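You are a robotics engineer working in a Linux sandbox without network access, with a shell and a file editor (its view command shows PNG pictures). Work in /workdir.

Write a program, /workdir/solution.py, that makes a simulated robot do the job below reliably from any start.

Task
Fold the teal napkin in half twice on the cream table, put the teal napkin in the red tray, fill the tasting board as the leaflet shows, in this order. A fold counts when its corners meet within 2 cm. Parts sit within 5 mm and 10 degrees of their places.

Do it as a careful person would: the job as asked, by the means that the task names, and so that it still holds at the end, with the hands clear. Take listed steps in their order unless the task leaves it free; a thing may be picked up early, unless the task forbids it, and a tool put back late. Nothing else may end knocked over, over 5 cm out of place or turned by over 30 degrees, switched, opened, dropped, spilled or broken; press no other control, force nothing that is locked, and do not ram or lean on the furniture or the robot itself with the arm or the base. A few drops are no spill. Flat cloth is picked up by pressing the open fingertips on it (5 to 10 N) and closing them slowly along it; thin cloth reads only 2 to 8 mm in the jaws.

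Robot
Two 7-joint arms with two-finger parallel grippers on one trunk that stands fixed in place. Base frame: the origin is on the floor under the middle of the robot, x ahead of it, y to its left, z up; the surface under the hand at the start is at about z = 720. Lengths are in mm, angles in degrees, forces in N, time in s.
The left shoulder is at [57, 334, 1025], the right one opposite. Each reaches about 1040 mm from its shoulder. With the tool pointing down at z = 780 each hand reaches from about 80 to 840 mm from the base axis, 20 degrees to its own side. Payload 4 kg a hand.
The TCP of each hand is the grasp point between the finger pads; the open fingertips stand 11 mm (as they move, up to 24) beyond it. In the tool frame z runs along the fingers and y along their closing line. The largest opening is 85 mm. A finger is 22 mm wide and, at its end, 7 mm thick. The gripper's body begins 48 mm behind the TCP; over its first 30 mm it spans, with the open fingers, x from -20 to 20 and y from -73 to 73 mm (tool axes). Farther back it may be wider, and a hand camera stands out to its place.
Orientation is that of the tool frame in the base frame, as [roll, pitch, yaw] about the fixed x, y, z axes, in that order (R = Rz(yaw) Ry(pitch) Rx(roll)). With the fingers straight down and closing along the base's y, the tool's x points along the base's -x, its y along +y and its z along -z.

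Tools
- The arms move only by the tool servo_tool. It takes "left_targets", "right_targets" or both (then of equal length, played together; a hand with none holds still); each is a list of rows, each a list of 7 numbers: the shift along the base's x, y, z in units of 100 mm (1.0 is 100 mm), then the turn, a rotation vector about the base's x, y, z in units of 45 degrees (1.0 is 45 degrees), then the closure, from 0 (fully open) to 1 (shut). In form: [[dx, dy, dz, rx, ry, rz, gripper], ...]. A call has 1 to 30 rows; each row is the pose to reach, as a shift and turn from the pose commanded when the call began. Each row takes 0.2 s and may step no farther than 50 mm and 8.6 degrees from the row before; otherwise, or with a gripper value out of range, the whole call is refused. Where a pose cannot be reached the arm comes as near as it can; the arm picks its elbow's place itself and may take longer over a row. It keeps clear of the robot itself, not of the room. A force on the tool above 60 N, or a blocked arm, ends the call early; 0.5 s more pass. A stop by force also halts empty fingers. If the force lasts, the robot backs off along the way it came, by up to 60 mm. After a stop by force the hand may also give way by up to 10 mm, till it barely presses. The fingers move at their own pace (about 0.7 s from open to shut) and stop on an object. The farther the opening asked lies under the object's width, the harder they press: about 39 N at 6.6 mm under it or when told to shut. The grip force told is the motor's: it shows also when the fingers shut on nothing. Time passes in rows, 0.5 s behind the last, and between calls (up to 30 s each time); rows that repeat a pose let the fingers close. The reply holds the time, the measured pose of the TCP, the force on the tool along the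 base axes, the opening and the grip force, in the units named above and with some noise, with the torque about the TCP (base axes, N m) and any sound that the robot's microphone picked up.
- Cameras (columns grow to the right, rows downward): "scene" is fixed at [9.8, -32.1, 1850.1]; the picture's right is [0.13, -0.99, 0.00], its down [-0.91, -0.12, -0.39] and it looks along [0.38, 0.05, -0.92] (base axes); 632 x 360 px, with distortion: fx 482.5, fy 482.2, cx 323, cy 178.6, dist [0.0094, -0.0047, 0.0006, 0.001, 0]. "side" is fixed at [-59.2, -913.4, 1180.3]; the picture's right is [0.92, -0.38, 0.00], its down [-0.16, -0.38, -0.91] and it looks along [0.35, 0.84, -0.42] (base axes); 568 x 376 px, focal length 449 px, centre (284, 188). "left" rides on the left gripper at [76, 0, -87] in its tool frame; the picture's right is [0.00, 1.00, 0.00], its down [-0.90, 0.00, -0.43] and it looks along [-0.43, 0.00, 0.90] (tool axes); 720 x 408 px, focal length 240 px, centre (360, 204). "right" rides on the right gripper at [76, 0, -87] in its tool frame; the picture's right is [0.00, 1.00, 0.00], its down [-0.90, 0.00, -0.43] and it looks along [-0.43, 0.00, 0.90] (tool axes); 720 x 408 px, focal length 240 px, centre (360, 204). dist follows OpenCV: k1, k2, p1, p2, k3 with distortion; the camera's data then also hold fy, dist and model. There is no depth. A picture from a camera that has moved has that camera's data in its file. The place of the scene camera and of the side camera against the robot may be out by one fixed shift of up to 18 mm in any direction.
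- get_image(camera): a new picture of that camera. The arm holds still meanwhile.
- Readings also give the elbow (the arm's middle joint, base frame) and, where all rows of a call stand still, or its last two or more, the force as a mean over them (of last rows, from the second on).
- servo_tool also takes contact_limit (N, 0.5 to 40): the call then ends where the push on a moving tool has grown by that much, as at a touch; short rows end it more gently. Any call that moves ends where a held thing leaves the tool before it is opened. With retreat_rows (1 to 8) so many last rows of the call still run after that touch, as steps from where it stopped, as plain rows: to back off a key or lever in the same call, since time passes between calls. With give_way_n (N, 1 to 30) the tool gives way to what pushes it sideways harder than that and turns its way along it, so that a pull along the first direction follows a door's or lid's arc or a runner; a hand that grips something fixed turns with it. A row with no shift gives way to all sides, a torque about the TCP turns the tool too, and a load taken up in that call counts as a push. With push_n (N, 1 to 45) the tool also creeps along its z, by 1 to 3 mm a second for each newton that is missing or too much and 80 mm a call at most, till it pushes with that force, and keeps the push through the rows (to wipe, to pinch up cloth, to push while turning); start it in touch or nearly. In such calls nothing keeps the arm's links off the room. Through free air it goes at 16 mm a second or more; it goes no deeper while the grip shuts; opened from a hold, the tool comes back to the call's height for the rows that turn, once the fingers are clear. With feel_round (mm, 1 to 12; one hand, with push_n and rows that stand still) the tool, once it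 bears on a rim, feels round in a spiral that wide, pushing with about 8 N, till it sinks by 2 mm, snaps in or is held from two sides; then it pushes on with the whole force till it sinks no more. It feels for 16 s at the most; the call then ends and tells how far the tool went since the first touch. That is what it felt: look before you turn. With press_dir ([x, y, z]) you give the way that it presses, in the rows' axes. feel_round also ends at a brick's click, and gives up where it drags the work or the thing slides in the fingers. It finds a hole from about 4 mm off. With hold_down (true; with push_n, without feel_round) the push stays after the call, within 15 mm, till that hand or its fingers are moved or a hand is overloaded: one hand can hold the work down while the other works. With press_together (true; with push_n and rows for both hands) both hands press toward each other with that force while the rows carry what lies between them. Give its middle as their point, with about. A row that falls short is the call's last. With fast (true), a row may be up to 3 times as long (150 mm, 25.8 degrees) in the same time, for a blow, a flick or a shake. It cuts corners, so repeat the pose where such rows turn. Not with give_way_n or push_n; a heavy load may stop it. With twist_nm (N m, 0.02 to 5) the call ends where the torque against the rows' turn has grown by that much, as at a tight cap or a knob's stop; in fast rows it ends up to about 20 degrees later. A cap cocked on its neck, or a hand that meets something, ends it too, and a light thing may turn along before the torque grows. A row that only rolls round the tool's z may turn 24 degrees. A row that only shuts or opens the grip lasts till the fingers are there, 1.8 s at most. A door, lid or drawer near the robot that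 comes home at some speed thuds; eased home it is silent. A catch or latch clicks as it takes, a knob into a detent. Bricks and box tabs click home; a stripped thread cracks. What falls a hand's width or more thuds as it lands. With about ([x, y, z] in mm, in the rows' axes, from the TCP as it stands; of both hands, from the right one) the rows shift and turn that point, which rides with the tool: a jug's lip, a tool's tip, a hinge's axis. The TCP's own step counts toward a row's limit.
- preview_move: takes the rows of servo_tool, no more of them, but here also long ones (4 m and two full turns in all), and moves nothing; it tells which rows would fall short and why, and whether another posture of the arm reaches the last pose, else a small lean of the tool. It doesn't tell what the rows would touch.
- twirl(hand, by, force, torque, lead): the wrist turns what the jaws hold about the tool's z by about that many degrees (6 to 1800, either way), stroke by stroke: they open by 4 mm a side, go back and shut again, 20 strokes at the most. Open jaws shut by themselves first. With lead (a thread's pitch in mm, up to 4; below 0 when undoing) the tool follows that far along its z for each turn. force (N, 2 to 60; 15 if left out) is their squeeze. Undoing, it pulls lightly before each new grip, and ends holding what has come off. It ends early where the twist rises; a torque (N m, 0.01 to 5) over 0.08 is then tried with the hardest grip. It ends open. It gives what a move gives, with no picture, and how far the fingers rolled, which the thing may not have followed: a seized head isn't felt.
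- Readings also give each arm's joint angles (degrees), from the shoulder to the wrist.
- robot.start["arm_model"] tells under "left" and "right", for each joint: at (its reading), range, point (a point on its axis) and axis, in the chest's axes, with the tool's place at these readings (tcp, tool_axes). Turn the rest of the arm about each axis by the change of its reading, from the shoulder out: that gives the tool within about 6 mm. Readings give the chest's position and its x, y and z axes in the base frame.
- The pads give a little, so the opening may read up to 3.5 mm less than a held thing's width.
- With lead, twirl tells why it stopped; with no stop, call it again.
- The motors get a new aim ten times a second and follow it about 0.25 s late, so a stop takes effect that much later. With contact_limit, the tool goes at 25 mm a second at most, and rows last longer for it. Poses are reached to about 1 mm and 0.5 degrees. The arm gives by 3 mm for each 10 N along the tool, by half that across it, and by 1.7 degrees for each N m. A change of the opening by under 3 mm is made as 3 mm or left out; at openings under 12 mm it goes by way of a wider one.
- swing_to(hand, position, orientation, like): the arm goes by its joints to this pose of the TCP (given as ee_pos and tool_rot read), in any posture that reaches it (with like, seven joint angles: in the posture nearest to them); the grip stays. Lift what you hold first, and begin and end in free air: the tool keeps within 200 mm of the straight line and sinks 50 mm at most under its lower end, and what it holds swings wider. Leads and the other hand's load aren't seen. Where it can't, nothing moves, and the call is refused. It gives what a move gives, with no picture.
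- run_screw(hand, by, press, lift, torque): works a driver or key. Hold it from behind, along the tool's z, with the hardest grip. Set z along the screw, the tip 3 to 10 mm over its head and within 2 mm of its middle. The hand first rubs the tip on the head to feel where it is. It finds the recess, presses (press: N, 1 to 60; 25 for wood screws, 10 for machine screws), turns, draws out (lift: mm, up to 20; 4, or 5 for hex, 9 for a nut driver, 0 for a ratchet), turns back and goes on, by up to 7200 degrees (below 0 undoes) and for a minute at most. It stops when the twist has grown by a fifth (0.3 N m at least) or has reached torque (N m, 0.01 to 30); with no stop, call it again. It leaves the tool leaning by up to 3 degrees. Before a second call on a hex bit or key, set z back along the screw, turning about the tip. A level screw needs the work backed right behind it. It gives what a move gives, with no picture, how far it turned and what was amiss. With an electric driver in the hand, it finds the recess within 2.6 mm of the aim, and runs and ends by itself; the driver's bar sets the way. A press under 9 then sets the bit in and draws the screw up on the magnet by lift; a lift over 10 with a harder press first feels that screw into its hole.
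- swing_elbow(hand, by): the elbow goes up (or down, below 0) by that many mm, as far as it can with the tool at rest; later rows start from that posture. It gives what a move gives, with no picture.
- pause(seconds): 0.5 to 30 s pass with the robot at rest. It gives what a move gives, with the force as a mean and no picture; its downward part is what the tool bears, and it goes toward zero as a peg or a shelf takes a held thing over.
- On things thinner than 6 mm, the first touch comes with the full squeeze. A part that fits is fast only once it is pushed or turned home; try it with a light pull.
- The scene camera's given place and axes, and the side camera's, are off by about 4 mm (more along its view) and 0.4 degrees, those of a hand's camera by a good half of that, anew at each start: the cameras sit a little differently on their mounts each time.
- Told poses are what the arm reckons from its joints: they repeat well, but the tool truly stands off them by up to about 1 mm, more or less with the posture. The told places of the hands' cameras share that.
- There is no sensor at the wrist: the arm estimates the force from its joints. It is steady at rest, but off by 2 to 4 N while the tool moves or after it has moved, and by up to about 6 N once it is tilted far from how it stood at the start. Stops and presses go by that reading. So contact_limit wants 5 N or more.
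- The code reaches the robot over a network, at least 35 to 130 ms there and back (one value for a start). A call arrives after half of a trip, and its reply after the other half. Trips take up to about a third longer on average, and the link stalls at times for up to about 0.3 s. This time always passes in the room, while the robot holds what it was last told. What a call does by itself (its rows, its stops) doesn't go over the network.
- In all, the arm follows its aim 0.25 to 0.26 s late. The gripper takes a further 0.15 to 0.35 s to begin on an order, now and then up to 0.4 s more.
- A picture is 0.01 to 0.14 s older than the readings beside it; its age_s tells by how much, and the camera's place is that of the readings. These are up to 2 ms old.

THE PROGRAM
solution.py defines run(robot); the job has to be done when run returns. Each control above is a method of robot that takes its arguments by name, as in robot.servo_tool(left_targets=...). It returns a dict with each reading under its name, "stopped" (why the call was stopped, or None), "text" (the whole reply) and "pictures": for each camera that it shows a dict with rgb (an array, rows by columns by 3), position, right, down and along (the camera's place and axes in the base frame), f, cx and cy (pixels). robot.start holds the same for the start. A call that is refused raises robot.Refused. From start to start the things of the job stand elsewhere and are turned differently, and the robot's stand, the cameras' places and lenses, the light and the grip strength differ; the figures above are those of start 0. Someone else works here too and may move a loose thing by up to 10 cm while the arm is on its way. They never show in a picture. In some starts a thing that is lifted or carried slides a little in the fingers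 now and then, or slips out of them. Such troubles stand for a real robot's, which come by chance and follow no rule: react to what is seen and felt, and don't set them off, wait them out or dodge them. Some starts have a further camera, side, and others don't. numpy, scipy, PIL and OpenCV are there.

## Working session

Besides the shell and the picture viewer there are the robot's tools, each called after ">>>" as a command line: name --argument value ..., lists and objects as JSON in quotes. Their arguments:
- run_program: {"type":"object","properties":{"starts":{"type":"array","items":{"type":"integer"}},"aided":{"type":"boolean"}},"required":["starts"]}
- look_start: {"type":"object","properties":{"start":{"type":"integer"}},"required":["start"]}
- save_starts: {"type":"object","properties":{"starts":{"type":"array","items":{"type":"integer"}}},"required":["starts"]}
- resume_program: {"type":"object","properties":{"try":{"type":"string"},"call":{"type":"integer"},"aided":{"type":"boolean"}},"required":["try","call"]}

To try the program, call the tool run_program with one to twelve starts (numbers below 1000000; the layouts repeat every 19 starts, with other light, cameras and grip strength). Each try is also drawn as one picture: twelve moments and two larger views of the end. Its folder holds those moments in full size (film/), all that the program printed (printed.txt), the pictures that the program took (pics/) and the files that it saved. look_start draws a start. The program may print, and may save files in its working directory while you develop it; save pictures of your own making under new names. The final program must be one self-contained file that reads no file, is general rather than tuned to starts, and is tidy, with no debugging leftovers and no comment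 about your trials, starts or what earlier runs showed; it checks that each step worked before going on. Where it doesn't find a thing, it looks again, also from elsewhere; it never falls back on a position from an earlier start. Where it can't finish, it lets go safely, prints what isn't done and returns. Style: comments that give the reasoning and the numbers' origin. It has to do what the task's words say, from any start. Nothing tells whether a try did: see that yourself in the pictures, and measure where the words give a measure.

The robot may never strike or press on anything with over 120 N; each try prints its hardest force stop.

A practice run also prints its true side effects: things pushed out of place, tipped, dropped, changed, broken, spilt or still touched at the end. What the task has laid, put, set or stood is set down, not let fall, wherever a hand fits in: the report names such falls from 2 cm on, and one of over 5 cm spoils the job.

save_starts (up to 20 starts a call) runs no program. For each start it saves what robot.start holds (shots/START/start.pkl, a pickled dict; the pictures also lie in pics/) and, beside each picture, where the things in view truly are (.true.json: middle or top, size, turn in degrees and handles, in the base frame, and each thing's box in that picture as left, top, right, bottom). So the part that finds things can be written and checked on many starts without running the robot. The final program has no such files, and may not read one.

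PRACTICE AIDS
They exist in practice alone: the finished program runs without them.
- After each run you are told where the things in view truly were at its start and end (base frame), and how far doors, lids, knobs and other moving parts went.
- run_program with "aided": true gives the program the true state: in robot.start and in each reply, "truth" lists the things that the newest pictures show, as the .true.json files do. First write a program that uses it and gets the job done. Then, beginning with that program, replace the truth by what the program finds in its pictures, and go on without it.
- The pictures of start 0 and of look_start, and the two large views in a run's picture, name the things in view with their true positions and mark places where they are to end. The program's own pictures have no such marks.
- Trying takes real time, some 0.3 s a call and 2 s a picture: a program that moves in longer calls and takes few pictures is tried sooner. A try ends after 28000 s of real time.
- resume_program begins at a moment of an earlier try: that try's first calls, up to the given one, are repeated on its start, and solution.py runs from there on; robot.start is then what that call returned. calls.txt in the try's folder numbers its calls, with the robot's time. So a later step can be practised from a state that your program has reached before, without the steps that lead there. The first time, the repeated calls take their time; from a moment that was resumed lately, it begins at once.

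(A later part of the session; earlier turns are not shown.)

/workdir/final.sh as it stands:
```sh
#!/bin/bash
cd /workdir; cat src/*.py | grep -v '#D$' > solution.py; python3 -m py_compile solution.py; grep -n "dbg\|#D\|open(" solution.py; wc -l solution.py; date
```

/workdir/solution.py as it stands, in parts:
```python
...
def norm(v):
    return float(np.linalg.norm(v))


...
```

>>> run_program --starts '[3898,3899,3900,3901,3902,3903,3904,3905,3906,3907]'

```text
start 3898: the program crashed; ended at 1244 s after 493 calls; force stops 0; side effects: tf napkin is still touched; picture: runs/083_start3898/film.png
truly, at the start (base frame, mm): teal napkin middle [469.0, -175.0, 739.0], its own corners [[497.0, -67.0, 723.0], [520.0, -173.0, 721.0], [522.0, -272.0, 721.0], [367.0, -143.0, 721.0]], 25% lying open; cream table top [505.0, -100.0, 720.0], turned -90.0 degrees; red tray top [440.0, -415.0, 724.0], turned -104.0 degrees; vanilla taster middle [439.0, 100.0, 750.0], turned -82.0 degrees; wafer roll middle [549.0, 326.0, 762.0], turned -88.0 degrees; gelato spoon middle [553.0, 206.0, 771.0], turned -88.0 degrees; strawberry taster middle [582.0, -15.0, 750.0], turned -145.0 degrees; wafer roll middle [551.0, 286.0, 762.0], turned -88.0 degrees; gelato spoon middle [554.0, 166.0, 771.0], turned -88.0 degrees; chocolate taster middle [407.0, 409.0, 750.0], turned -86.0 degrees; wafer roll middle [552.0, 246.0, 762.0], turned -88.0 degrees; gelato spoon middle [556.0, 126.0, 771.0], turned -88.0 degrees; table number middle [557.0, 86.0, 771.0], turned -88.0 degrees; tasting leaflet middle [699.0, 294.0, 853.0], turned -91.0 degrees; garnish rack middle [553.0, 206.0, 734.0], turned -88.0 degrees; tasting board middle [330.0, 225.0, 730.0],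 turned -90.0 degrees
truly, at the end (base frame, mm): teal napkin middle [477.0, -166.0, 726.0], its own corners [[617.0, -33.0, 736.0], [519.0, -278.0, 722.0], [349.0, -265.0, 724.0], [326.0, -36.0, 737.0]], 68% lying open; cream table top [505.0, -100.0, 720.0], turned -90.0 degrees; red tray top [441.0, -546.0, 724.0], turned -104.0 degrees; vanilla taster middle [439.0, 100.0, 750.0], turned -82.0 degrees; wafer roll middle [549.0, 326.0, 762.0], turned -88.0 degrees; gelato spoon middle [553.0, 206.0, 771.0], turned -88.0 degrees; strawberry taster middle [460.0, 194.0, 750.0], turned 180.0 degrees; wafer roll middle [551.0, 286.0, 762.0], turned -88.0 degrees; gelato spoon middle [554.0, 166.0, 771.0], turned -88.0 degrees; chocolate taster middle [407.0, 409.0, 750.0], turned -86.0 degrees; wafer roll middle [552.0, 246.0, 762.0], turned -88.0 degrees; gelato spoon middle [556.0, 126.0, 771.0], turned -88.0 degrees; table number middle [557.0, 86.0, 771.0], turned -88.0 degrees; garnish rack middle [553.0, 206.0, 734.0], turned -88.0 degrees; tasting board middle [330.0, 225.0, 730.0], turned -90.0 degrees; tasting leaflet middle [699.0, 294.0, 853.0], turned -91.0 degrees
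246, in pinch
    self.job.go({hand: self.arms.pose(hand).shifted(6 * UP)}, step=3)
    ~~~~~~~~~~~^^^^^^^^^^^^^^^^^^^^^^^^^^^^^^^^^^^^^^^^^^^^^^^^^^^^^^
  File "solution.py", line 603, in go
    stopped = self.arms.move(ways, **options)
  File "solution.py", line 237, in move
    stopped = self.play({hand: poses + poses[-1:] * rest for hand, poses in rows.items()}, **options)
  File "solution.py", line 209, in play
    stopped = self.call("servo_tool", **targets, **options)["stopped"]
              ~~~~~~~~~^^^^^^^^^^^^^^^^^^^^^^^^^^^^^^^^^^^^
  File "solution.py", line 2684, in call
    if time.strftime("%H%M",time.gmtime())>="1929": raise Limit('practice time is over')
                                                    ^^^^^^^^^^^^^^^^^^^^^^^^^^^^^^^^^^^^
<run_path>.Limit: practice time is over

During handling of the above exception, another exception occurred:

Traceback (most recent call last):
  File "solution.py", line 2598, in run
    attempt("putting the napkin in the tray", fold_and_lay)
    ~~~~~~~^^^^^^^^^^^^^^^^^^^^^^^^^^^^^^^^^^^^^^^^^^^^^^^^
  File "solution.py", line 2565, in attempt
    action()
    ~~~~~~^^
  File "solution.py", line 2588, in fold_and_lay
    folded = attempt("folding the napkin", napkin.fold_twice)
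  File "solution.py", line 2565, in attempt
    action()
    ~~~~~~^^
  File "solution.py", line 1880, in fold_twice
    self.put_down(self.spot.centre)
    ~~~~~~~~~~~~~^^^^^^^^^^^^^^^^^^
  File "solution.py", line 1454, in put_down
    self.let_go({hand: np.zeros(2) for hand in holding})
    ~~~~~~~~~~~^^^^^^^^^^^^^^^^^^^^^^^^^^^^^^^^^^^^^^^^^
  File "solution.py", line 1425, in let_go
    self.arms.move(now, rest=2)
    ~~~~~~~~~~~~~~^^^^^^^^^^^^^
  File "solution.py", line 237, in move
    stopped = self.play({hand: poses + poses[-1:] * rest for hand, poses in rows.items()}, **options)
  File "solution.py", line 209, in play
    stopped = self.call("servo_tool", **targets, **options)["stopped"]
              ~~~~~~~~~^^^^^^^^^^^^^^^^^^^^^^^^^^^^^^^^^^^^
  File "solution.py", line 2684, in call
    if time.strftime("%H%M",time.gmtime())>="1929": raise Limit('practice time is over')
                                                    ^^^^^^^^^^^^^^^^^^^^^^^^^^^^^^^^^^^^
<run_path>.Limit: practice time is over

start 3899: the program ran to its end; ended at 1377 s after 627 calls; force stops 0; side effects: none; picture: runs/083_start3899/film.png
truly, at the start (base frame, mm): teal napkin middle [445.0, -61.0, 741.0], its own corners [[471.0, 35.0, 724.0], [496.0, -65.0, 721.0], [480.0, -162.0, 721.0], [361.0, -45.0, 721.0]], 24% lying open; cream table top [555.0, 0.0, 720.0], turned -90.0 degrees; red tray top [434.0, -348.0, 724.0], turned -116.0 degrees; vanilla taster middle [483.0, 348.0, 750.0], turned -89.0 degrees; wafer roll middle [597.0, 360.0, 762.0], turned -88.0 degrees; gelato spoon middle [601.0, 240.0, 771.0], turned -88.0 degrees; strawberry taster middle [472.0, 147.0, 750.0], turned 139.0 degrees; wafer roll middle [598.0, 320.0, 762.0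], turned -88.0 degrees; gelato spoon middle [602.0, 200.0, 771.0], turned -88.0 degrees; chocolate taster middle [569.0, 456.0, 750.0], turned -1.0 degrees; wafer roll middle [599.0, 280.0, 762.0], turned -88.0 degrees; gelato spoon middle [603.0, 160.0, 771.0], turned -88.0 degrees; table number middle [605.0, 120.0, 771.0], turned -88.0 degrees; tasting leaflet middle [749.0, 410.0, 853.0], turned -90.0 degrees; tasting board middle [380.0, 325.0, 730.0], turned -90.0 degrees; red tray middle [434.0, -348.0, 730.0], turned -116.0 degrees
truly, at the end (base frame, mm): teal napkin middle [434.0, -344.0, 726.0], its own corners [[400.0, -242.0, 726.0], [400.0, -243.0, 725.0], [396.0, -245.0, 725.0], [400.0, -247.0, 727.0]], 27% lying open; cream table top [555.0, 0.0, 720.0], turned -90.0 degrees; red tray top [435.0, -348.0, 724.0], turned -115.0 degrees; vanilla taster middle [372.0, 412.0, 756.0], turned -126.0 degrees; wafer roll middle [372.0, 252.0, 797.0], turned -86.0 degrees; gelato spoon middle [411.0, 219.0, 770.0], turned -89.0 degrees; strawberry taster middle [372.0, 333.0, 756.0], turned 142.0 degrees; wafer roll middle [372.0, 333.0, 797.0], turned -89.0 degrees; gelato spoon middle [410.0, 298.0, 770.0], turned -89.0 degrees; chocolate taster middle [372.0, 252.0, 756.0], turned 2.0 degrees; wafer roll middle [371.0, 412.0, 797.0], turned -146.0 degrees; gelato spoon middle [410.0, 379.0, 770.0], turned -89.0 degrees; table number middle [409.0, 433.0, 770.0], turned -89.0 degrees; tasting board middle [380.0, 324.0, 730.0], turned -90.0 degrees; red tray middle [435.0, -348.0, 730.0], turned -115.0 degrees; garnish rack middle [600.0, 240.0, 734.0], turned -88.0 degrees
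77 s: finished finding the things and making room for the job
77 s: finished clearing the table
536 s: the corners of the second fold do not meet
951 s: finished folding the napkin
1018 s: finished putting the napkin in the tray
1033 s: finished putting the tray back
1130 s: stopped in row 10 (left hand): the held thing left the tool; the commanded pose is now the measured one
1374 s: finished filling the board
1376 s: finished clearing the left hand
1376 s: finished clearing the right hand
The job is done.

start 3900: the program ran to its end; ended at 927 s after 479 calls; force stops 0; side effects: none; picture: runs/083_start3900/film.png
truly, at the start (base frame, mm): teal napkin middle [542.0, -125.0, 739.0], its own corners [[556.0, -10.0, 721.0], [589.0, -92.0, 721.0], [606.0, -191.0, 728.0], [436.0, -125.0, 723.0]], 23% lying open; cream table top [555.0, -50.0, 720.0], turned -90.0 degrees; red tray top [421.0, -355.0, 724.0], turned -77.0 degrees; vanilla taster middle [495.0, 397.0, 750.0], turned 45.0 degrees; wafer roll middle [604.0, 402.0, 762.0], turned -94.0 degrees; gelato spoon middle [595.0, 282.0, 771.0], turned -94.0 degrees; strawberry taster middle [423.0, 85.0, 750.0], turned -46.0 degrees; wafer roll middle [601.0, 362.0, 762.0], turned -94.0 degrees; gelato spoon middle [592.0, 243.0, 771.0], turned -94.0 degrees; chocolate taster middle [507.0, 252.0, 750.0], turned -51.0 degrees; wafer roll middle [598.0, 322.0, 762.0], turned -94.0 degrees; gelato spoon middle [590.0, 203.0, 771.0], turned -94.0 degrees; table number middle [587.0, 163.0, 771.0], turned -94.0 degrees; garnish rack middle [595.0, 282.0, 734.0], turned -94.0 degrees; tasting leaflet middle [749.0, 360.0, 853.0], turned -90.0 degrees; tasting board middle [380.0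, 275.0, 730.0], turned -90.0 degrees
truly, at the end (base frame, mm): teal napkin middle [411.0, -345.0, 727.0], its own corners [[448.0, -248.0, 725.0], [452.0, -253.0, 728.0], [456.0, -249.0, 727.0], [449.0, -246.0, 726.0]], 27% lying open; cream table top [555.0, -50.0, 720.0], turned -90.0 degrees; red tray top [421.0, -355.0, 724.0], turned -77.0 degrees; vanilla taster middle [375.0, 363.0, 756.0], turned 11.0 degrees; wafer roll middle [374.0, 203.0, 797.0], turned -91.0 degrees; gelato spoon middle [411.0, 168.0, 770.0], turned -90.0 degrees; strawberry taster middle [374.0, 283.0, 756.0], turned -39.0 degrees; wafer roll middle [374.0, 283.0, 797.0], turned -91.0 degrees; gelato spoon middle [412.0, 249.0, 770.0], turned -91.0 degrees; chocolate taster middle [373.0, 203.0, 756.0], turned -100.0 degrees; wafer roll middle [375.0, 363.0, 797.0], turned -90.0 degrees; gelato spoon middle [413.0, 329.0, 770.0], turned -91.0 degrees; table number middle [413.0, 383.0, 770.0], turned -90.0 degrees; tasting board middle [382.0, 275.0, 730.0], turned -91.0 degrees; red tray middle [421.0, -355.0, 730.0], turned -77.0 degrees; garnish rack middle [593.0, 283.0, 734.0], turned -94.0 degrees
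77 s: finished finding the things and making room for the job
99 s: finished clearing the table
474 s: finished folding the napkin
527 s: finished putting the napkin in the tray
541 s: finished putting the tray back
597 s: the part slipped from the fingers
681 s: the chocolate taster would not go into its well
714 s: the part slipped from the fingers
924 s: finished filling the board
927 s: finished clearing the left hand
927 s: finished clearing the right hand
The job is done.

start 3901: the program ran to its end; ended at 758 s after 400 calls; force stops 0; side effects: none; picture: runs/083_start3901/film.png
truly, at the start (base frame, mm): teal napkin middle [512.0, -33.0, 739.0], its own corners [[510.0, 83.0, 721.0], [570.0, -5.0, 721.0], [580.0, -88.0, 737.0], [467.0, -85.0, 721.0]], 23% lying open; cream table top [555.0, 0.0, 720.0], turned -90.0 degrees; red tray top [622.0, -353.0, 724.0], turned -94.0 degrees; vanilla taster middle [476.0, 358.0, 750.0], turned 22.0 degrees; wafer roll middle [582.0, 487.0, 762.0], turned -84.0 degrees; gelato spoon middle [595.0, 368.0, 771.0], turned -84.0 degrees; strawberry taster middle [643.0, 97.0, 750.0], turned -72.0 degrees; wafer roll middle [586.0, 447.0, 762.0], turned -84.0 degrees; gelato spoon middle [599.0, 328.0, 771.0], turned -84.0 degrees; chocolate taster middle [529.0, 142.0, 750.0], turned -161.0 degrees; wafer roll middle [590.0, 408.0, 762.0], turned -84.0 degrees; gelato spoon middle [603.0, 288.0, 771.0], turned -84.0 degrees; table number middle [608.0, 248.0, 771.0], turned -84.0 degrees; garnish rack middle [595.0, 368.0, 734.0], turned -84.0 degrees; tasting leaflet middle [748.0, 409.0, 853.0], turned -90.0 degrees; tasting board middle [380.0, 325.0, 730.0], turned -90.0 degrees
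truly, at the end (base frame, mm): teal napkin middle [619.0, -348.0, 726.0], its own corners [[551.0, -273.0, 725.0], [552.0, -271.0, 732.0], [551.0, -267.0, 731.0], [550.0, -267.0, 725.0]], 26% lying open; cream table top [555.0, 0.0, 720.0], turned -90.0 degrees; red tray top [622.0, -353.0, 724.0], turned -94.0 degrees; vanilla taster middle [371.0, 412.0, 756.0], turned 23.0 degrees; wafer roll middle [372.0, 252.0, 797.0], turned -89.0 degrees; gelato spoon middle [409.0, 218.0, 770.0], turned -90.0 degrees; strawberry taster middle [372.0, 333.0, 756.0], turned -70.0 degrees; wafer roll middle [371.0, 333.0, 797.0], turned -90.0 degrees; gelato spoon middle [406.0, 297.0, 770.0], turned -90.0 degrees; chocolate taster middle [372.0, 253.0, 756.0], turned 167.0 degrees; wafer roll middle [371.0, 412.0, 797.0], turned -90.0 degrees; gelato spoon middle [409.0, 379.0, 770.0], turned -90.0 degrees; table number middle [409.0, 433.0, 770.0], turned -90.0 degrees; tasting board middle [380.0, 325.0, 730.0], turned -90.0 degrees; garnish rack middle [593.0, 367.0, 734.0], turned -84.0 degrees; red tray middle [622.0, -353.0, 730.0], turned -94.0 degrees
73 s: finished finding the things and making room for the job
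113 s: finished clearing the table
473 s: finished folding the napkin
529 s: finished putting the napkin in the tray
543 s: finished putting the tray back
756 s: finished filling the board
758 s: finished clearing the left hand
758 s: finished clearing the right hand
The job is done.

start 3902: the program ran to its end; ended at 871 s after 427 calls; force stops 0; side effects: none; picture: runs/083_start3902/film.png
truly, at the start (base frame, mm): teal napkin middle [458.0, -115.0, 739.0], its own corners [[509.0, -18.0, 721.0], [508.0, -132.0, 721.0], [484.0, -205.0, 722.0], [391.0, -106.0, 721.0]], 20% lying open; cream table top [555.0, -50.0, 720.0], turned -90.0 degrees; red tray top [553.0, -381.0, 724.0], turned -125.0 degrees; vanilla taster middle [553.0, 89.0, 750.0], turned -26.0 degrees; wafer roll middle [587.0, 403.0, 762.0], turned -92.0 degrees; gelato spoon middle [583.0, 283.0, 771.0], turned -92.0 degrees; strawberry taster middle [484.0, 229.0, 750.0], turned 124.0 degrees; wafer roll middle [586.0, 363.0, 762.0], turned -92.0 degrees; gelato spoon middle [581.0, 243.0, 771.0], turned -92.0 degrees; chocolate taster middle [479.0, 314.0, 750.0], turned 39.0 degrees; wafer roll middle [584.0, 323.0, 762.0], turned -92.0 degrees; gelato spoon middle [580.0, 203.0, 771.0], turned -92.0 degrees; table number middle [579.0, 163.0, 771.0], turned -92.0 degrees; tasting board middle [380.0, 275.0, 730.0], turned -90.0 degrees; garnish rack middle [583.0, 283.0, 734.0], turned -92.0 degrees; tasting leaflet middle [729.0, 333.0, 853.0], turned -89.0 degrees
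truly, at the end (base frame, mm): teal napkin middle [545.0, -381.0, 726.0], its own corners [[515.0, -277.0, 725.0], [519.0, -281.0, 733.0], [519.0, -283.0, 732.0], [520.0, -280.0, 732.0]], 27% lying open; cream table top [555.0, -50.0, 720.0], turned -90.0 degrees; red tray top [553.0, -382.0, 724.0], turned -125.0 degrees; vanilla taster middle [374.0, 365.0, 756.0], turned 6.0 degrees; wafer roll middle [373.0, 205.0, 797.0], turned -90.0 degrees; gelato spoon middle [411.0, 171.0, 770.0], turned -90.0 degrees; strawberry taster middle [373.0, 285.0, 756.0], turned 129.0 degrees; wafer roll middle [373.0, 285.0, 797.0], turned -90.0 degrees; gelato spoon middle [411.0, 247.0, 770.0], turned -90.0 degrees; chocolate taster middle [374.0, 205.0, 756.0], turned 39.0 degrees; wafer roll middle [374.0, 365.0, 797.0], turned -89.0 degrees; gelato spoon middle [412.0, 331.0, 770.0], turned -90.0 degrees; table number middle [412.0, 384.0, 770.0], turned -90.0 degrees; tasting board middle [382.0, 277.0, 730.0], turned -90.0 degrees; red tray middle [553.0, -382.0, 730.0], turned -125.0 degrees; garnish rack middle [583.0, 283.0, 734.0], turned -92.0 degrees
68 s: finished finding the things and making room for the job
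92 s: finished clearing the table
576 s: finished folding the napkin
622 s: finished putting the napkin in the tray
643 s: finished putting the tray back
869 s: finished filling the board
871 s: finished clearing the left hand
871 s: finished clearing the right hand
The job is done.

start 3903: the program crashed; ended at 1289 s after 526 calls; force stops 0; side effects: none; picture: runs/083_start3903/film.png
truly, at the start (base frame, mm): teal napkin middle [394.0, -148.0, 742.0], its own corners [[457.0, -63.0, 721.0], [450.0, -171.0, 724.0], [417.0, -238.0, 721.0], [328.0, -117.0, 721.0]], 23% lying open; cream table top [505.0, -100.0, 720.0], turned -90.0 degrees; red tray top [481.0, -381.0, 724.0], turned -81.0 degrees; vanilla taster middle [403.0, 419.0, 750.0], turned -80.0 degrees; wafer roll middle [536.0, 368.0, 762.0], turned -92.0 degrees; gelato spoon middle [533.0, 248.0, 771.0], turned -92.0 degrees; strawberry taster middle [500.0, 51.0, 750.0], turned -150.0 degrees; wafer roll middle [535.0, 328.0, 762.0], turned -92.0 degrees; gelato spoon middle [531.0, 208.0, 771.0], turned -92.0 degrees; chocolate taster middle [425.0, 99.0, 750.0], turned 90.0 degrees; wafer roll middle [534.0, 288.0, 762.0], turned -92.0 degrees; gelato spoon middle [530.0, 168.0, 771.0], turned -92.0 degrees; table number middle [529.0, 128.0, 771.0], turned -92.0 degrees; garnish rack middle [533.0, 248.0, 734.0], turned -92.0 degrees; tasting leaflet middle [683.0, 290.0, 853.0], turned -89.0 degrees; tasting board middle [330.0, 225.0, 730.0], turned -90.0 degrees
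truly, at the end (base frame, mm): teal napkin middle [437.0, -145.0, 724.0], its own corners [[557.0, -311.0, 723.0], [290.0, -290.0, 723.0], [291.0, 8.0, 730.0], [563.0, -16.0, 721.0]], 89% lying open; cream table top [505.0, -100.0, 720.0], turned -90.0 degrees; vanilla taster middle [403.0, 419.0, 750.0], turned -80.0 degrees; wafer roll middle [536.0, 368.0, 762.0], turned -92.0 degrees; gelato spoon middle [533.0, 248.0, 771.0], turned -92.0 degrees; strawberry taster middle [439.0, 194.0, 750.0], turned 162.0 degrees; wafer roll middle [535.0, 328.0, 762.0], turned -92.0 degrees; gelato spoon middle [531.0, 208.0, 771.0], turned -92.0 degrees; chocolate taster middle [425.0, 99.0, 750.0], turned 90.0 degrees; wafer roll middle [534.0, 288.0, 762.0], turned -92.0 degrees; gelato spoon middle [530.0, 168.0, 771.0], turned -92.0 degrees; table number middle [529.0, 128.0, 771.0], turned -92.0 degrees; red tray middle [481.0, -532.0, 730.0], turned -81.0 degrees; tasting board middle [330.0, 225.0, 730.0], turned -90.0 degrees; garnish rack middle [533.0, 248.0, 734.0], turned -92.0 degrees; tasting leaflet middle [683.0, 290.0, 853.0], turned -89.0 degrees
^^^^^^^^^^^^^^^^^^^^^^^^^^^^^^^^^^^^^^^^^^^^^^^^^^^^^^^^^^^^^^^^^
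  File "solution.py", line 603, in go
    stopped = self.arms.move(ways, **options)
  File "solution.py", line 237, in move
    stopped = self.play({hand: poses + poses[-1:] * rest for hand, poses in rows.items()}, **options)
  File "solution.py", line 209, in play
    stopped = self.call("servo_tool", **targets, **options)["stopped"]
              ~~~~~~~~~^^^^^^^^^^^^^^^^^^^^^^^^^^^^^^^^^^^^
  File "solution.py", line 2684, in call
    if time.strftime("%H%M",time.gmtime())>="1929": raise Limit('practice time is over')
                                                    ^^^^^^^^^^^^^^^^^^^^^^^^^^^^^^^^^^^^
<run_path>.Limit: practice time is over

During handling of the above exception, another exception occurred:

Traceback (most recent call last):
  File "solution.py", line 2598, in run
    attempt("putting the napkin in the tray", fold_and_lay)
    ~~~~~~~^^^^^^^^^^^^^^^^^^^^^^^^^^^^^^^^^^^^^^^^^^^^^^^^
  File "solution.py", line 2565, in attempt
    action()
    ~~~~~~^^
  File "solution.py", line 2588, in fold_and_lay
    folded = attempt("folding the napkin", napkin.fold_twice)
  File "solution.py", line 2565, in attempt
    action()
    ~~~~~~^^
  File "solution.py", line 1880, in fold_twice
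    self.put_down(self.spot.centre)
    ~~~~~~~~~~~~~^^^^^^^^^^^^^^^^^^
  File "solution.py", line 1443, in put_down
    self.job.park(hand)
    ~~~~~~~~~~~~~^^^^^^
  File "solution.py", line 660, in park
    if norm(self.arms.pose(hand).p - goal.p) > 20 and self.arms.move({hand: self.route(hand, goal)}, step=45):
                                                      ~~~~~~~~~~~~~~^^^^^^^^^^^^^^^^^^^^^^^^^^^^^^^^^^^^^^^^^
  File "solution.py", line 237, in move
    stopped = self.play({hand: poses + poses[-1:] * rest for hand, poses in rows.items()}, **options)
  File "solution.py", line 209, in play
    stopped = self.call("servo_tool", **targets, **options)["stopped"]
              ~~~~~~~~~^^^^^^^^^^^^^^^^^^^^^^^^^^^^^^^^^^^^
  File "solution.py", line 2684, in call
    if time.strftime("%H%M",time.gmtime())>="1929": raise Limit('practice time is over')
                                                    ^^^^^^^^^^^^^^^^^^^^^^^^^^^^^^^^^^^^
<run_path>.Limit: practice time is over

start 3904: the program crashed; ended at 1404 s after 554 calls; force stops 0; side effects: tf napkin is still touched; picture: runs/083_start3904/film.png
truly, at the start (base frame, mm): teal napkin middle [564.0, -63.0, 738.0], its own corners [[582.0, 51.0, 721.0], [622.0, -64.0, 721.0], [626.0, -126.0, 726.0], [488.0, -85.0, 721.0]], 24% lying open; cream table top [655.0, 0.0, 720.0], turned -90.0 degrees; red tray top [573.0, -335.0, 724.0], turned -121.0 degrees; vanilla taster middle [674.0, 479.0, 750.0], turned 95.0 degrees; wafer roll middle [686.0, 402.0, 762.0], turned -85.0 degrees; gelato spoon middle [696.0, 283.0, 771.0], turned -85.0 degrees; strawberry taster middle [552.0, 82.0, 750.0], turned -87.0 degrees; wafer roll middle [689.0, 362.0, 762.0], turned -85.0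 degrees; gelato spoon middle [699.0, 243.0, 771.0], turned -85.0 degrees; chocolate taster middle [575.0, 420.0, 750.0], turned -98.0 degrees; wafer roll middle [693.0, 323.0, 762.0], turned -85.0 degrees; gelato spoon middle [702.0, 203.0, 771.0], turned -85.0 degrees; table number middle [706.0, 163.0, 771.0], turned -85.0 degrees; tasting board middle [480.0, 325.0, 730.0], turned -90.0 degrees; garnish rack middle [696.0, 283.0, 734.0], turned -85.0 degrees; tasting leaflet middle [849.0, 410.0, 853.0], turned -90.0 degrees
truly, at the end (base frame, mm): teal napkin middle [556.0, -66.0, 721.0], its own corners [[710.0, 93.0, 732.0], [708.0, -215.0, 721.0], [402.0, -226.0, 725.0], [399.0, 85.0, 726.0]], 99% lying open; cream table top [655.0, 0.0, 720.0], turned -90.0 degrees; red tray top [565.0, -465.0, 724.0], turned -121.0 degrees; vanilla taster middle [674.0, 479.0, 750.0], turned 95.0 degrees; wafer roll middle [686.0, 402.0, 762.0], turned -85.0 degrees; gelato spoon middle [696.0, 283.0, 771.0], turned -85.0 degrees; strawberry taster middle [590.0, 224.0, 750.0], turned -91.0 degrees; wafer roll middle [689.0, 362.0, 762.0], turned -85.0 degrees; gelato spoon middle [699.0, 243.0, 771.0], turned -85.0 degrees; chocolate taster middle [575.0, 420.0, 750.0], turned -98.0 degrees; wafer roll middle [693.0, 323.0, 762.0], turned -85.0 degrees; gelato spoon middle [702.0, 203.0, 771.0], turned -85.0 degrees; table number middle [706.0, 163.0, 771.0], turned -85.0 degrees; garnish rack middle [696.0, 283.0, 734.0], turned -85.0 degrees; red tray middle [565.0, -465.0, 730.0], turned -121.0 degrees; tasting board middle [480.0, 325.0, 730.0], turned -90.0 degrees
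^^^^^^^^^^^^^^^^^^^^^^^^^^^^^^^^^^^^^^^^^^^^^^^
  File "solution.py", line 1224, in press
    self.arms.play(rows, **({"push_n": force, "press_dir": [0, 0, -1]} if force else {}), **options)
    ~~~~~~~~~~~~~~^^^^^^^^^^^^^^^^^^^^^^^^^^^^^^^^^^^^^^^^^^^^^^^^^^^^^^^^^^^^^^^^^^^^^^^^^^^^^^^^^^
  File "solution.py", line 209, in play
    stopped = self.call("servo_tool", **targets, **options)["stopped"]
              ~~~~~~~~~^^^^^^^^^^^^^^^^^^^^^^^^^^^^^^^^^^^^
  File "solution.py", line 2684, in call
    if time.strftime("%H%M",time.gmtime())>="1929": raise Limit('practice time is over')
                                                    ^^^^^^^^^^^^^^^^^^^^^^^^^^^^^^^^^^^^
<run_path>.Limit: practice time is over

During handling of the above exception, another exception occurred:

Traceback (most recent call last):
  File "solution.py", line 2598, in run
    attempt("putting the napkin in the tray", fold_and_lay)
    ~~~~~~~^^^^^^^^^^^^^^^^^^^^^^^^^^^^^^^^^^^^^^^^^^^^^^^^
  File "solution.py", line 2565, in attempt
    action()
    ~~~~~~^^
  File "solution.py", line 2588, in fold_and_lay
    folded = attempt("folding the napkin", napkin.fold_twice)
  File "solution.py", line 2565, in attempt
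    action()
    ~~~~~~^^
  File "solution.py", line 1880, in fold_twice
    self.put_down(self.spot.centre)
    ~~~~~~~~~~~~~^^^^^^^^^^^^^^^^^^
  File "solution.py", line 1443, in put_down
    self.job.park(hand)
    ~~~~~~~~~~~~~^^^^^^
  File "solution.py", line 660, in park
    if norm(self.arms.pose(hand).p - goal.p) > 20 and self.arms.move({hand: self.route(hand, goal)}, step=45):
                                                      ~~~~~~~~~~~~~~^^^^^^^^^^^^^^^^^^^^^^^^^^^^^^^^^^^^^^^^^
  File "solution.py", line 237, in move
    stopped = self.play({hand: poses + poses[-1:] * rest for hand, poses in rows.items()}, **options)
  File "solution.py", line 209, in play
    stopped = self.call("servo_tool", **targets, **options)["stopped"]
              ~~~~~~~~~^^^^^^^^^^^^^^^^^^^^^^^^^^^^^^^^^^^^
  File "solution.py", line 2684, in call
    if time.strftime("%H%M",time.gmtime())>="1929": raise Limit('practice time is over')
                                                    ^^^^^^^^^^^^^^^^^^^^^^^^^^^^^^^^^^^^
<run_path>.Limit: practice time is over

start 3905: the program crashed; ended at 1295 s after 526 calls; force stops 0; side effects: tf napkin is still touched; picture: runs/083_start3905/film.png
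truly, at the start (base frame, mm): teal napkin middle [588.0, -138.0, 740.0], its own corners [[598.0, -18.0, 721.0], [652.0, -113.0, 721.0], [630.0, -250.0, 741.0], [494.0, -143.0, 721.0]], 24% lying open; cream table top [655.0, -50.0, 720.0], turned -90.0 degrees; red tray top [741.0, -284.0, 724.0], turned -93.0 degrees; vanilla taster middle [618.0, 370.0, 750.0], turned -86.0 degrees; wafer roll middle [659.0, 298.0, 762.0], turned -85.0 degrees; gelato spoon middle [669.0, 179.0, 771.0], turned -85.0 degrees; strawberry taster middle [494.0, 73.0, 750.0], turned -112.0 degrees; wafer roll middle [662.0, 259.0, 762.0], turned -85.0 degrees; gelato spoon middle [672.0, 139.0, 771.0], turned -85.0 degrees; chocolate taster middle [573.0, 85.0, 750.0], turned 101.0 degrees; wafer roll middle [666.0, 219.0, 762.0], turned -85.0 degrees; gelato spoon middle [676.0, 99.0, 771.0], turned -85.0 degrees; table number middle [679.0, 59.0, 771.0], turned -85.0 degrees; tasting board middle [480.0, 275.0, 730.0], turned -90.0 degrees; garnish rack middle [669.0, 179.0, 734.0], turned -85.0 degrees; tasting leaflet middle [834.0, 370.0, 853.0], turned -90.0 degrees
truly, at the end (base frame, mm): teal napkin middle [523.0, -185.0, 722.0], its own corners [[373.0, -27.0, 727.0], [673.0, -35.0, 721.0], [670.0, -340.0, 728.0], [368.0, -333.0, 723.0]], 96% lying open; cream table top [655.0, -50.0, 720.0], turned -90.0 degrees; red tray top [569.0, -553.0, 724.0], turned -93.0 degrees; vanilla taster middle [618.0, 370.0, 750.0], turned -86.0 degrees; wafer roll middle [659.0, 298.0, 762.0], turned -85.0 degrees; gelato spoon middle [669.0, 179.0, 771.0], turned -85.0 degrees; strawberry taster middle [494.0, 73.0, 750.0], turned -112.0 degrees; wafer roll middle [662.0, 259.0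, 762.0], turned -85.0 degrees; gelato spoon middle [672.0, 139.0, 771.0], turned -85.0 degrees; chocolate taster middle [573.0, 85.0, 750.0], turned 101.0 degrees; wafer roll middle [666.0, 219.0, 762.0], turned -85.0 degrees; gelato spoon middle [676.0, 99.0, 771.0], turned -85.0 degrees; table number middle [679.0, 59.0, 771.0], turned -85.0 degrees; garnish rack middle [669.0, 179.0, 734.0], turned -85.0 degrees; red tray middle [569.0, -553.0, 730.0], turned -93.0 degrees; tasting board middle [480.0, 275.0, 730.0], turned -90.0 degrees
, step=30)
    ~~~~~~~~~~~^^^^^^^^^^^^^^^^^^^^^^^^^^^^^^^^^^^^^^^
  File "solution.py", line 603, in go
    stopped = self.arms.move(ways, **options)
  File "solution.py", line 237, in move
    stopped = self.play({hand: poses + poses[-1:] * rest for hand, poses in rows.items()}, **options)
  File "solution.py", line 209, in play
    stopped = self.call("servo_tool", **targets, **options)["stopped"]
              ~~~~~~~~~^^^^^^^^^^^^^^^^^^^^^^^^^^^^^^^^^^^^
  File "solution.py", line 2684, in call
    if time.strftime("%H%M",time.gmtime())>="1929": raise Limit('practice time is over')
                                                    ^^^^^^^^^^^^^^^^^^^^^^^^^^^^^^^^^^^^
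<run_path>.Limit: practice time is over

During handling of the above exception, another exception occurred:

Traceback (most recent call last):
  File "solution.py", line 2598, in run
    attempt("putting the napkin in the tray", fold_and_lay)
    ~~~~~~~^^^^^^^^^^^^^^^^^^^^^^^^^^^^^^^^^^^^^^^^^^^^^^^^
  File "solution.py", line 2565, in attempt
    action()
    ~~~~~~^^
  File "solution.py", line 2588, in fold_and_lay
    folded = attempt("folding the napkin", napkin.fold_twice)
  File "solution.py", line 2565, in attempt
    action()
    ~~~~~~^^
  File "solution.py", line 1880, in fold_twice
    self.put_down(self.spot.centre)
    ~~~~~~~~~~~~~^^^^^^^^^^^^^^^^^^
  File "solution.py", line 1443, in put_down
    self.job.park(hand)
    ~~~~~~~~~~~~~^^^^^^
  File "solution.py", line 660, in park
    if norm(self.arms.pose(hand).p - goal.p) > 20 and self.arms.move({hand: self.route(hand, goal)}, step=45):
                                                      ~~~~~~~~~~~~~~^^^^^^^^^^^^^^^^^^^^^^^^^^^^^^^^^^^^^^^^^
  File "solution.py", line 237, in move
    stopped = self.play({hand: poses + poses[-1:] * rest for hand, poses in rows.items()}, **options)
  File "solution.py", line 209, in play
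    stopped = self.call("servo_tool", **targets, **options)["stopped"]
              ~~~~~~~~~^^^^^^^^^^^^^^^^^^^^^^^^^^^^^^^^^^^^
  File "solution.py", line 2684, in call
    if time.strftime("%H%M",time.gmtime())>="1929": raise Limit('practice time is over')
                                                    ^^^^^^^^^^^^^^^^^^^^^^^^^^^^^^^^^^^^
<run_path>.Limit: practice time is over

start 3906: the program crashed; ended at 1298 s after 509 calls; force stops 0; side effects: tf napkin is still touched; picture: runs/083_start3906/film.png
truly, at the start (base frame, mm): teal napkin middle [522.0, -93.0, 739.0], its own corners [[496.0, 5.0, 721.0], [572.0, -64.0, 721.0], [594.0, -140.0, 736.0], [468.0, -116.0, 721.0]], 21% lying open; cream table top [605.0, -50.0, 720.0], turned -90.0 degrees; red tray top [601.0, -329.0, 724.0], turned -79.0 degrees; vanilla taster middle [542.0, 295.0, 750.0], turned -118.0 degrees; wafer roll middle [657.0, 334.0, 762.0], turned -99.0 degrees; gelato spoon middle [637.0, 216.0, 771.0], turned -99.0 degrees; strawberry taster middle [506.0, 104.0, 750.0], turned -111.0 degrees; wafer roll middle [651.0, 295.0, 762.0], turned -99.0 degrees; gelato spoon middle [631.0, 176.0, 771.0], turned -99.0 degrees; chocolate taster middle [577.0, 471.0, 750.0], turned -80.0 degrees; wafer roll middle [644.0, 255.0, 762.0], turned -99.0 degrees; gelato spoon middle [624.0, 137.0, 771.0], turned -99.0 degrees; table number middle [618.0, 97.0, 771.0], turned -99.0 degrees; tasting board middle [430.0, 275.0, 730.0], turned -90.0 degrees; garnish rack middle [637.0, 216.0, 734.0], turned -99.0 degrees; tasting leaflet middle [799.0, 360.0, 853.0], turned -90.0 degrees
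truly, at the end (base frame, mm): teal napkin middle [498.0, -125.0, 722.0], its own corners [[633.0, -284.0, 727.0], [354.0, -280.0, 721.0], [365.0, 36.0, 721.0], [634.0, 19.0, 732.0]], 90% lying open; cream table top [605.0, -50.0, 720.0], turned -90.0 degrees; red tray top [573.0, -529.0, 724.0], turned -79.0 degrees; vanilla taster middle [542.0, 295.0, 750.0], turned -118.0 degrees; wafer roll middle [657.0, 334.0, 762.0], turned -99.0 degrees; gelato spoon middle [637.0, 216.0, 771.0], turned -99.0 degrees; strawberry taster middle [506.0, 104.0, 750.0], turned -111.0 degrees; wafer roll middle [651.0, 295.0, 762.0], turned -99.0 degrees; gelato spoon middle [631.0, 176.0, 771.0], turned -99.0 degrees; chocolate taster middle [577.0, 471.0, 750.0], turned -80.0 degrees; wafer roll middle [644.0, 255.0, 762.0], turned -99.0 degrees; gelato spoon middle [624.0, 137.0, 771.0], turned -99.0 degrees; table number middle [618.0, 97.0, 771.0], turned -99.0 degrees; garnish rack middle [637.0, 216.0, 734.0], turned -99.0 degrees; tasting board middle [430.0, 275.0, 730.0], turned -90.0 degrees; red tray middle [573.0, -529.0, 730.0], turned -79.0 degrees
le "solution.py", line 1290, in pinch_layers
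    self.gather(HANDS)
    ~~~~~~~~~~~^^^^^^^
  File "solution.py", line 1273, in gather
    arms.play({hand: [pose.but(opening=pose.opening * part) for part in (1, 1, 0.5, 0, 0)] for hand, pose in now.items()})
    ~~~~~~~~~^^^^^^^^^^^^^^^^^^^^^^^^^^^^^^^^^^^^^^^^^^^^^^^^^^^^^^^^^^^^^^^^^^^^^^^^^^^^^^^^^^^^^^^^^^^^^^^^^^^^^^^^^^^^^
  File "solution.py", line 209, in play
    stopped = self.call("servo_tool", **targets, **options)["stopped"]
              ~~~~~~~~~^^^^^^^^^^^^^^^^^^^^^^^^^^^^^^^^^^^^
  File "solution.py", line 2684, in call
    if time.strftime("%H%M",time.gmtime())>="1929": raise Limit('practice time is over')
                                                    ^^^^^^^^^^^^^^^^^^^^^^^^^^^^^^^^^^^^
<run_path>.Limit: practice time is over

During handling of the above exception, another exception occurred:

Traceback (most recent call last):
  File "solution.py", line 2598, in run
    attempt("putting the napkin in the tray", fold_and_lay)
    ~~~~~~~^^^^^^^^^^^^^^^^^^^^^^^^^^^^^^^^^^^^^^^^^^^^^^^^
  File "solution.py", line 2565, in attempt
    action()
    ~~~~~~^^
  File "solution.py", line 2588, in fold_and_lay
    folded = attempt("folding the napkin", napkin.fold_twice)
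  File "solution.py", line 2565, in attempt
    action()
    ~~~~~~^^
  File "solution.py", line 1880, in fold_twice
    self.put_down(self.spot.centre)
    ~~~~~~~~~~~~~^^^^^^^^^^^^^^^^^^
  File "solution.py", line 1454, in put_down
    self.let_go({hand: np.zeros(2) for hand in holding})
    ~~~~~~~~~~~^^^^^^^^^^^^^^^^^^^^^^^^^^^^^^^^^^^^^^^^^
  File "solution.py", line 1425, in let_go
    self.arms.move(now, rest=2)
    ~~~~~~~~~~~~~~^^^^^^^^^^^^^
  File "solution.py", line 237, in move
    stopped = self.play({hand: poses + poses[-1:] * rest for hand, poses in rows.items()}, **options)
  File "solution.py", line 209, in play
    stopped = self.call("servo_tool", **targets, **options)["stopped"]
              ~~~~~~~~~^^^^^^^^^^^^^^^^^^^^^^^^^^^^^^^^^^^^
  File "solution.py", line 2684, in call
    if time.strftime("%H%M",time.gmtime())>="1929": raise Limit('practice time is over')
                                                    ^^^^^^^^^^^^^^^^^^^^^^^^^^^^^^^^^^^^
<run_path>.Limit: practice time is over

start 3907: the program ran to its end; ended at 772 s after 380 calls; force stops 0; side effects: none; picture: runs/083_start3907/film.png
truly, at the start (base frame, mm): teal napkin middle [441.0, 6.0, 739.0], its own corners [[462.0, 109.0, 721.0], [499.0, 0.0, 721.0], [499.0, -73.0, 721.0], [361.0, -4.0, 721.0]], 22% lying open; cream table top [505.0, 0.0, 720.0], turned -90.0 degrees; red tray top [534.0, -298.0, 724.0], turned -87.0 degrees; vanilla taster middle [425.0, 345.0, 750.0], turned -78.0 degrees; wafer roll middle [534.0, 416.0, 762.0], turned -85.0 degrees; gelato spoon middle [544.0, 296.0, 771.0], turned -85.0 degrees; strawberry taster middle [442.0, 241.0, 750.0], turned 10.0 degrees; wafer roll middle [538.0, 376.0, 762.0], turned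 -85.0 degrees; gelato spoon middle [547.0, 256.0, 771.0], turned -85.0 degrees; chocolate taster middle [433.0, 520.0, 750.0], turned -49.0 degrees; wafer roll middle [541.0, 336.0, 762.0], turned -85.0 degrees; gelato spoon middle [550.0, 216.0, 771.0], turned -85.0 degrees; table number middle [553.0, 176.0, 771.0], turned -85.0 degrees; tasting leaflet middle [694.0, 423.0, 853.0], turned -90.0 degrees; garnish rack middle [544.0, 296.0, 734.0], turned -85.0 degrees; tasting board middle [330.0, 325.0, 730.0], turned -90.0 degrees
truly, at the end (base frame, mm): teal napkin middle [524.0, -314.0, 726.0], its own corners [[434.0, -264.0, 725.0], [437.0, -265.0, 732.0], [436.0, -260.0, 732.0], [434.0, -260.0, 732.0]], 26% lying open; cream table top [505.0, 0.0, 720.0], turned -90.0 degrees; red tray top [536.0, -300.0, 724.0], turned -87.0 degrees; vanilla taster middle [323.0, 413.0, 756.0], turned -33.0 degrees; wafer roll middle [323.0, 254.0, 797.0], turned -88.0 degrees; gelato spoon middle [358.0, 218.0, 770.0], turned -90.0 degrees; strawberry taster middle [323.0, 333.0, 756.0], turned 75.0 degrees; wafer roll middle [322.0, 333.0, 797.0], turned -88.0 degrees; gelato spoon middle [361.0, 300.0, 770.0], turned -90.0 degrees; chocolate taster middle [323.0, 253.0, 756.0], turned -44.0 degrees; wafer roll middle [322.0, 413.0, 797.0], turned -90.0 degrees; gelato spoon middle [361.0, 380.0, 770.0], turned -90.0 degrees; table number middle [360.0, 434.0, 770.0], turned -90.0 degrees; tasting board middle [331.0, 325.0, 730.0], turned -90.0 degrees; garnish rack middle [544.0, 296.0, 734.0], turned -86.0 degrees; red tray middle [536.0, -300.0, 730.0], turned -87.0 degrees
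76 s: finished finding the things and making room for the job
76 s: finished clearing the table
487 s: finished folding the napkin
530 s: finished putting the napkin in the tray
548 s: finished putting the tray back
770 s: finished filling the board
772 s: finished clearing the left hand
772 s: finished clearing the right hand
The job is done.
```

```bash
cd /workdir && ./final.sh; cmp solution.py solution_083.py && echo same; for s in 3898 3903 3904 3905 3906; do echo "== $s"; grep -h "CHECK\|SETBACK\|FLAT" runs/083_start$s/log.txt | cut -c1-70 | tr '\n' '|'; echo; grep " area " runs/083_start$s/log.txt | tail -2 | cut -c1-330; done; for s in 3899 3900; do echo == $s; grep -B3 "SETBACK the part\|SETBACK stopped\|would not go" runs/083_start$s/log.txt | cut -c1-130; done; python3 -c "
import numpy as np,itertools
for c in ([[400,-242,726],[400,-243,725],[396,-245,725],[400,-247,727]],[[448,-248,725],[452,-253,728],[456,-249,727],[449,-246,726]],[[551,-273,725],[552,-271,732],[551,-267,731],[550,-267,725]],[[515,-277,725],[519,-281,733],[519,-283,732],[520,-280,732]],[[434,-264,725],[437,-265,732],[436,-260,732],[434,-260,732]]):
    print(round(max(np.linalg.norm(np.subtract(a,b)) for a,b in itertools.combinations(c,2)),1))"
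```

```text
2534 solution.py
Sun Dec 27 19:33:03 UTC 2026
same
== 3898
FLAT 412.4 18:35:50|  CHECK first [316.6 161.2]|  CHECK second [163.3 176.3] fill 0.929 notch 21.2|SETBACK the corners of the second fold do not meet|SETBACK the first grip was not on one corner alone|SETBACK the first grip was not on one corner alone|SETBACK the first grip was not on one corner alone|
    area 0.91 True [309.6 319.7] [([300.0, -18.0], 92, [317.0, 303.0], 2), ([348.0, -335.0], 84, [261.0, 317.0], 3), ([607.0, -292.0], 98, [213.0, 44.0], 1), ([608.0, -4.0], 100, [89.0, 43.0], 1)]
    area 0.80 True [314.3 305.5] [([308.0, -42.0], 92, [276.0, 303.0], 1), ([354.0, -314.0], 98, [231.0, 275.0], 2), ([590.0, -315.0], 64, [44.0, 102.0], 4), ([621.0, -14.0], 93, [64.0, 64.0], 2)]
== 3903
FLAT 339.1 18:33:00|  CHECK first [316.9 156.7]|  CHECK second [159.  158.3] fill 0.947 notch 10.7|  CHECK tray [163.1 171.6] fill 0.915 notch 20.6|
    area 0.87 True [305.4 307.2] [([290.0, 8.0], 93, [300.0, 281.0], 1), ([301.0, -293.0], 79, [81.0, 298.0], 3), ([553.0, -303.0], 40, [138.0, 23.0], 0), ([568.0, 2.0], 120, [278.0, 54.0], 2)]
    area 0.91 True [314.8 308.2] [([290.0, 5.0], 92, [298.0, 282.0], 1), ([301.0, -296.0], 76, [74.0, 299.0], 3), ([379.0, -284.0], 114, [49.0, 17.0], 1), ([576.0, -315.0], 84, [273.0, 199.0], 3), ([568.0, 1.0], 120, [278.0, 54.0], 2)]
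== 3904
FLAT 300.1 18:31:33|  CHECK first [315.7 157.6]|  CHECK second [164.3 161.6] fill 0.951 notch 27.4|SETBACK the corners of the second fold do not meet|FLAT 733.5 18:50:17|  CHECK first [315.6 156.9]|  CHECK second [159.5 163.6] fill 0.954 notch 19.3|SETBACK the corners of the second fold do not meet|FLAT 1326.8 19:25:55|
    area 0.99 True [315.8 316.4] [([380.0, 79.0], 90, [308.0, 314.0], 2), ([405.0, -230.0], 99, [292.0, 310.0], 0), ([698.0, -222.0], 98, [301.0, 103.0], 3), ([696.0, 80.0], 91, [314.0, 298.0], 2)]
    area 0.98 True [315.9 309.4] [([389.0, 80.0], 90, [303.0, 307.0], 2), ([404.0, -224.0], 99, [293.0, 304.0], 0), ([700.0, -222.0], 98, [300.0, 296.0], 3), ([698.0, 81.0], 92, [307.0, 298.0], 1)]
== 3905
FLAT 295.1 18:31:57|  CHECK first [312.1 158. ]|  CHECK second [159.5 166.6] fill 0.950 notch 21.6|SETBACK the corners of the second fold do not meet|SETBACK the first grip was not on one corner alone|SETBACK no hand can get at the napkin there|SETBACK the arm fell short of its aim|SETBACK the arm fell short of its aim|
    area 0.88 True [311.7 304.7] [([375.0, -22.0], 100, [305.0, 273.0], 0), ([365.0, -325.0], 93, [143.0, 303.0], 1), ([649.0, -276.0], 123, [34.0, 73.0], 0), ([668.0, -15.0], 65, [99.0, 33.0], 3)]
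    area 0.94 True [309.6 310.8] [([389.0, -5.0], 93, [258.0, 298.0], 1), ([674.0, -332.0], 79, [213.0, 262.0], 2), ([685.0, -42.0], 107, [298.0, 108.0], 0)]
== 3906
FLAT 266.6 18:30:35|  CHECK first [314.5 158.4]|  CHECK second [160.2 164.3] fill 0.952 notch 20.6|SETBACK the corners of the second fold do not meet|SETBACK the fingers shut on no cloth|SETBACK the first grip was not on one corner alone|SETBACK the first grip was not on one corner alone|SETBACK the first grip was not on one corner alone|SETBACK the first grip was not on one corner alone|SETBACK the first grip was not on one corner alone|SETBACK the first grip was not on one corner alone|FLAT 1220.7 19:26:29|
    area 0.99 True [313.5 315.2] [([351.0, 43.0], 90, [311.0, 293.0], 2), ([326.0, -270.0], 92, [309.0, 311.0], 2), ([634.0, -281.0], 96, [297.0, 309.0], 0), ([652.0, 17.0], 103, [63.0, 295.0], 4)]
    area 0.98 True [311.  314.6] [([346.0, 30.0], 90, [306.0, 294.0], 2), ([339.0, -278.0], 92, [303.0, 306.0], 2), ([642.0, -281.0], 88, [44.0, 302.0], 1), ([652.0, 20.0], 102, [79.0, 298.0], 4)]
== 3899
   1126.8 gripped foot [598.4 278.8 727. ] w 9.2 3.2 F [-1. -2.  1.]
STOP servo_tool stopped in row 10 (left hand): the held thing left the tool; the commanded pose is now the measured one
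TEXT 1130.5 ['heard: thud[[228.0, 306.0, 1410.0], [68.0, -336.0, 1445.0]]']
SETBACK stopped in row 10 (left hand): the held thing left the tool; the commanded pose is now the measured one
== 3900
   591.6 gripped foot [420.8 464.  720. ] w 48.5 19.1 F [-1.  0.  1.]
  board there 0.88
   597.0 lowered foot [371.7 283.9 747.2] to mouth [-0.2  0.5  7.2] w 45.2 0.1 F [-0. -1.  0.]
SETBACK the part slipped from the fingers
--
left_grip_wi
   677.7 lowered foot [371.3  86.1 729.7] to mouth [0.2 0.2 9.7] w 48.5 17.8 F [-0.  0. -1.]
   680.9 released w 64.0 0.0 F [-0.  1. -1.]
SETBACK the chocolate taster would not go into its well
--
694.6 #326 TIPPED chocolate r 0.72 [369.  87. 744.] tilt 86 az 64
   707.0 gripped foot [354.   55.  741.6] w 48.5 18.3 F [ 1.  0. -0.]
   714.3 lowered foot [350.   75.9 732.9] to mouth [-1.1  0.2 12.9] w 45.2 0.1 F [-0.  2. -1.]
SETBACK the part slipped from the fingers
5.1
8.3
8.5
10.0
8.3
```

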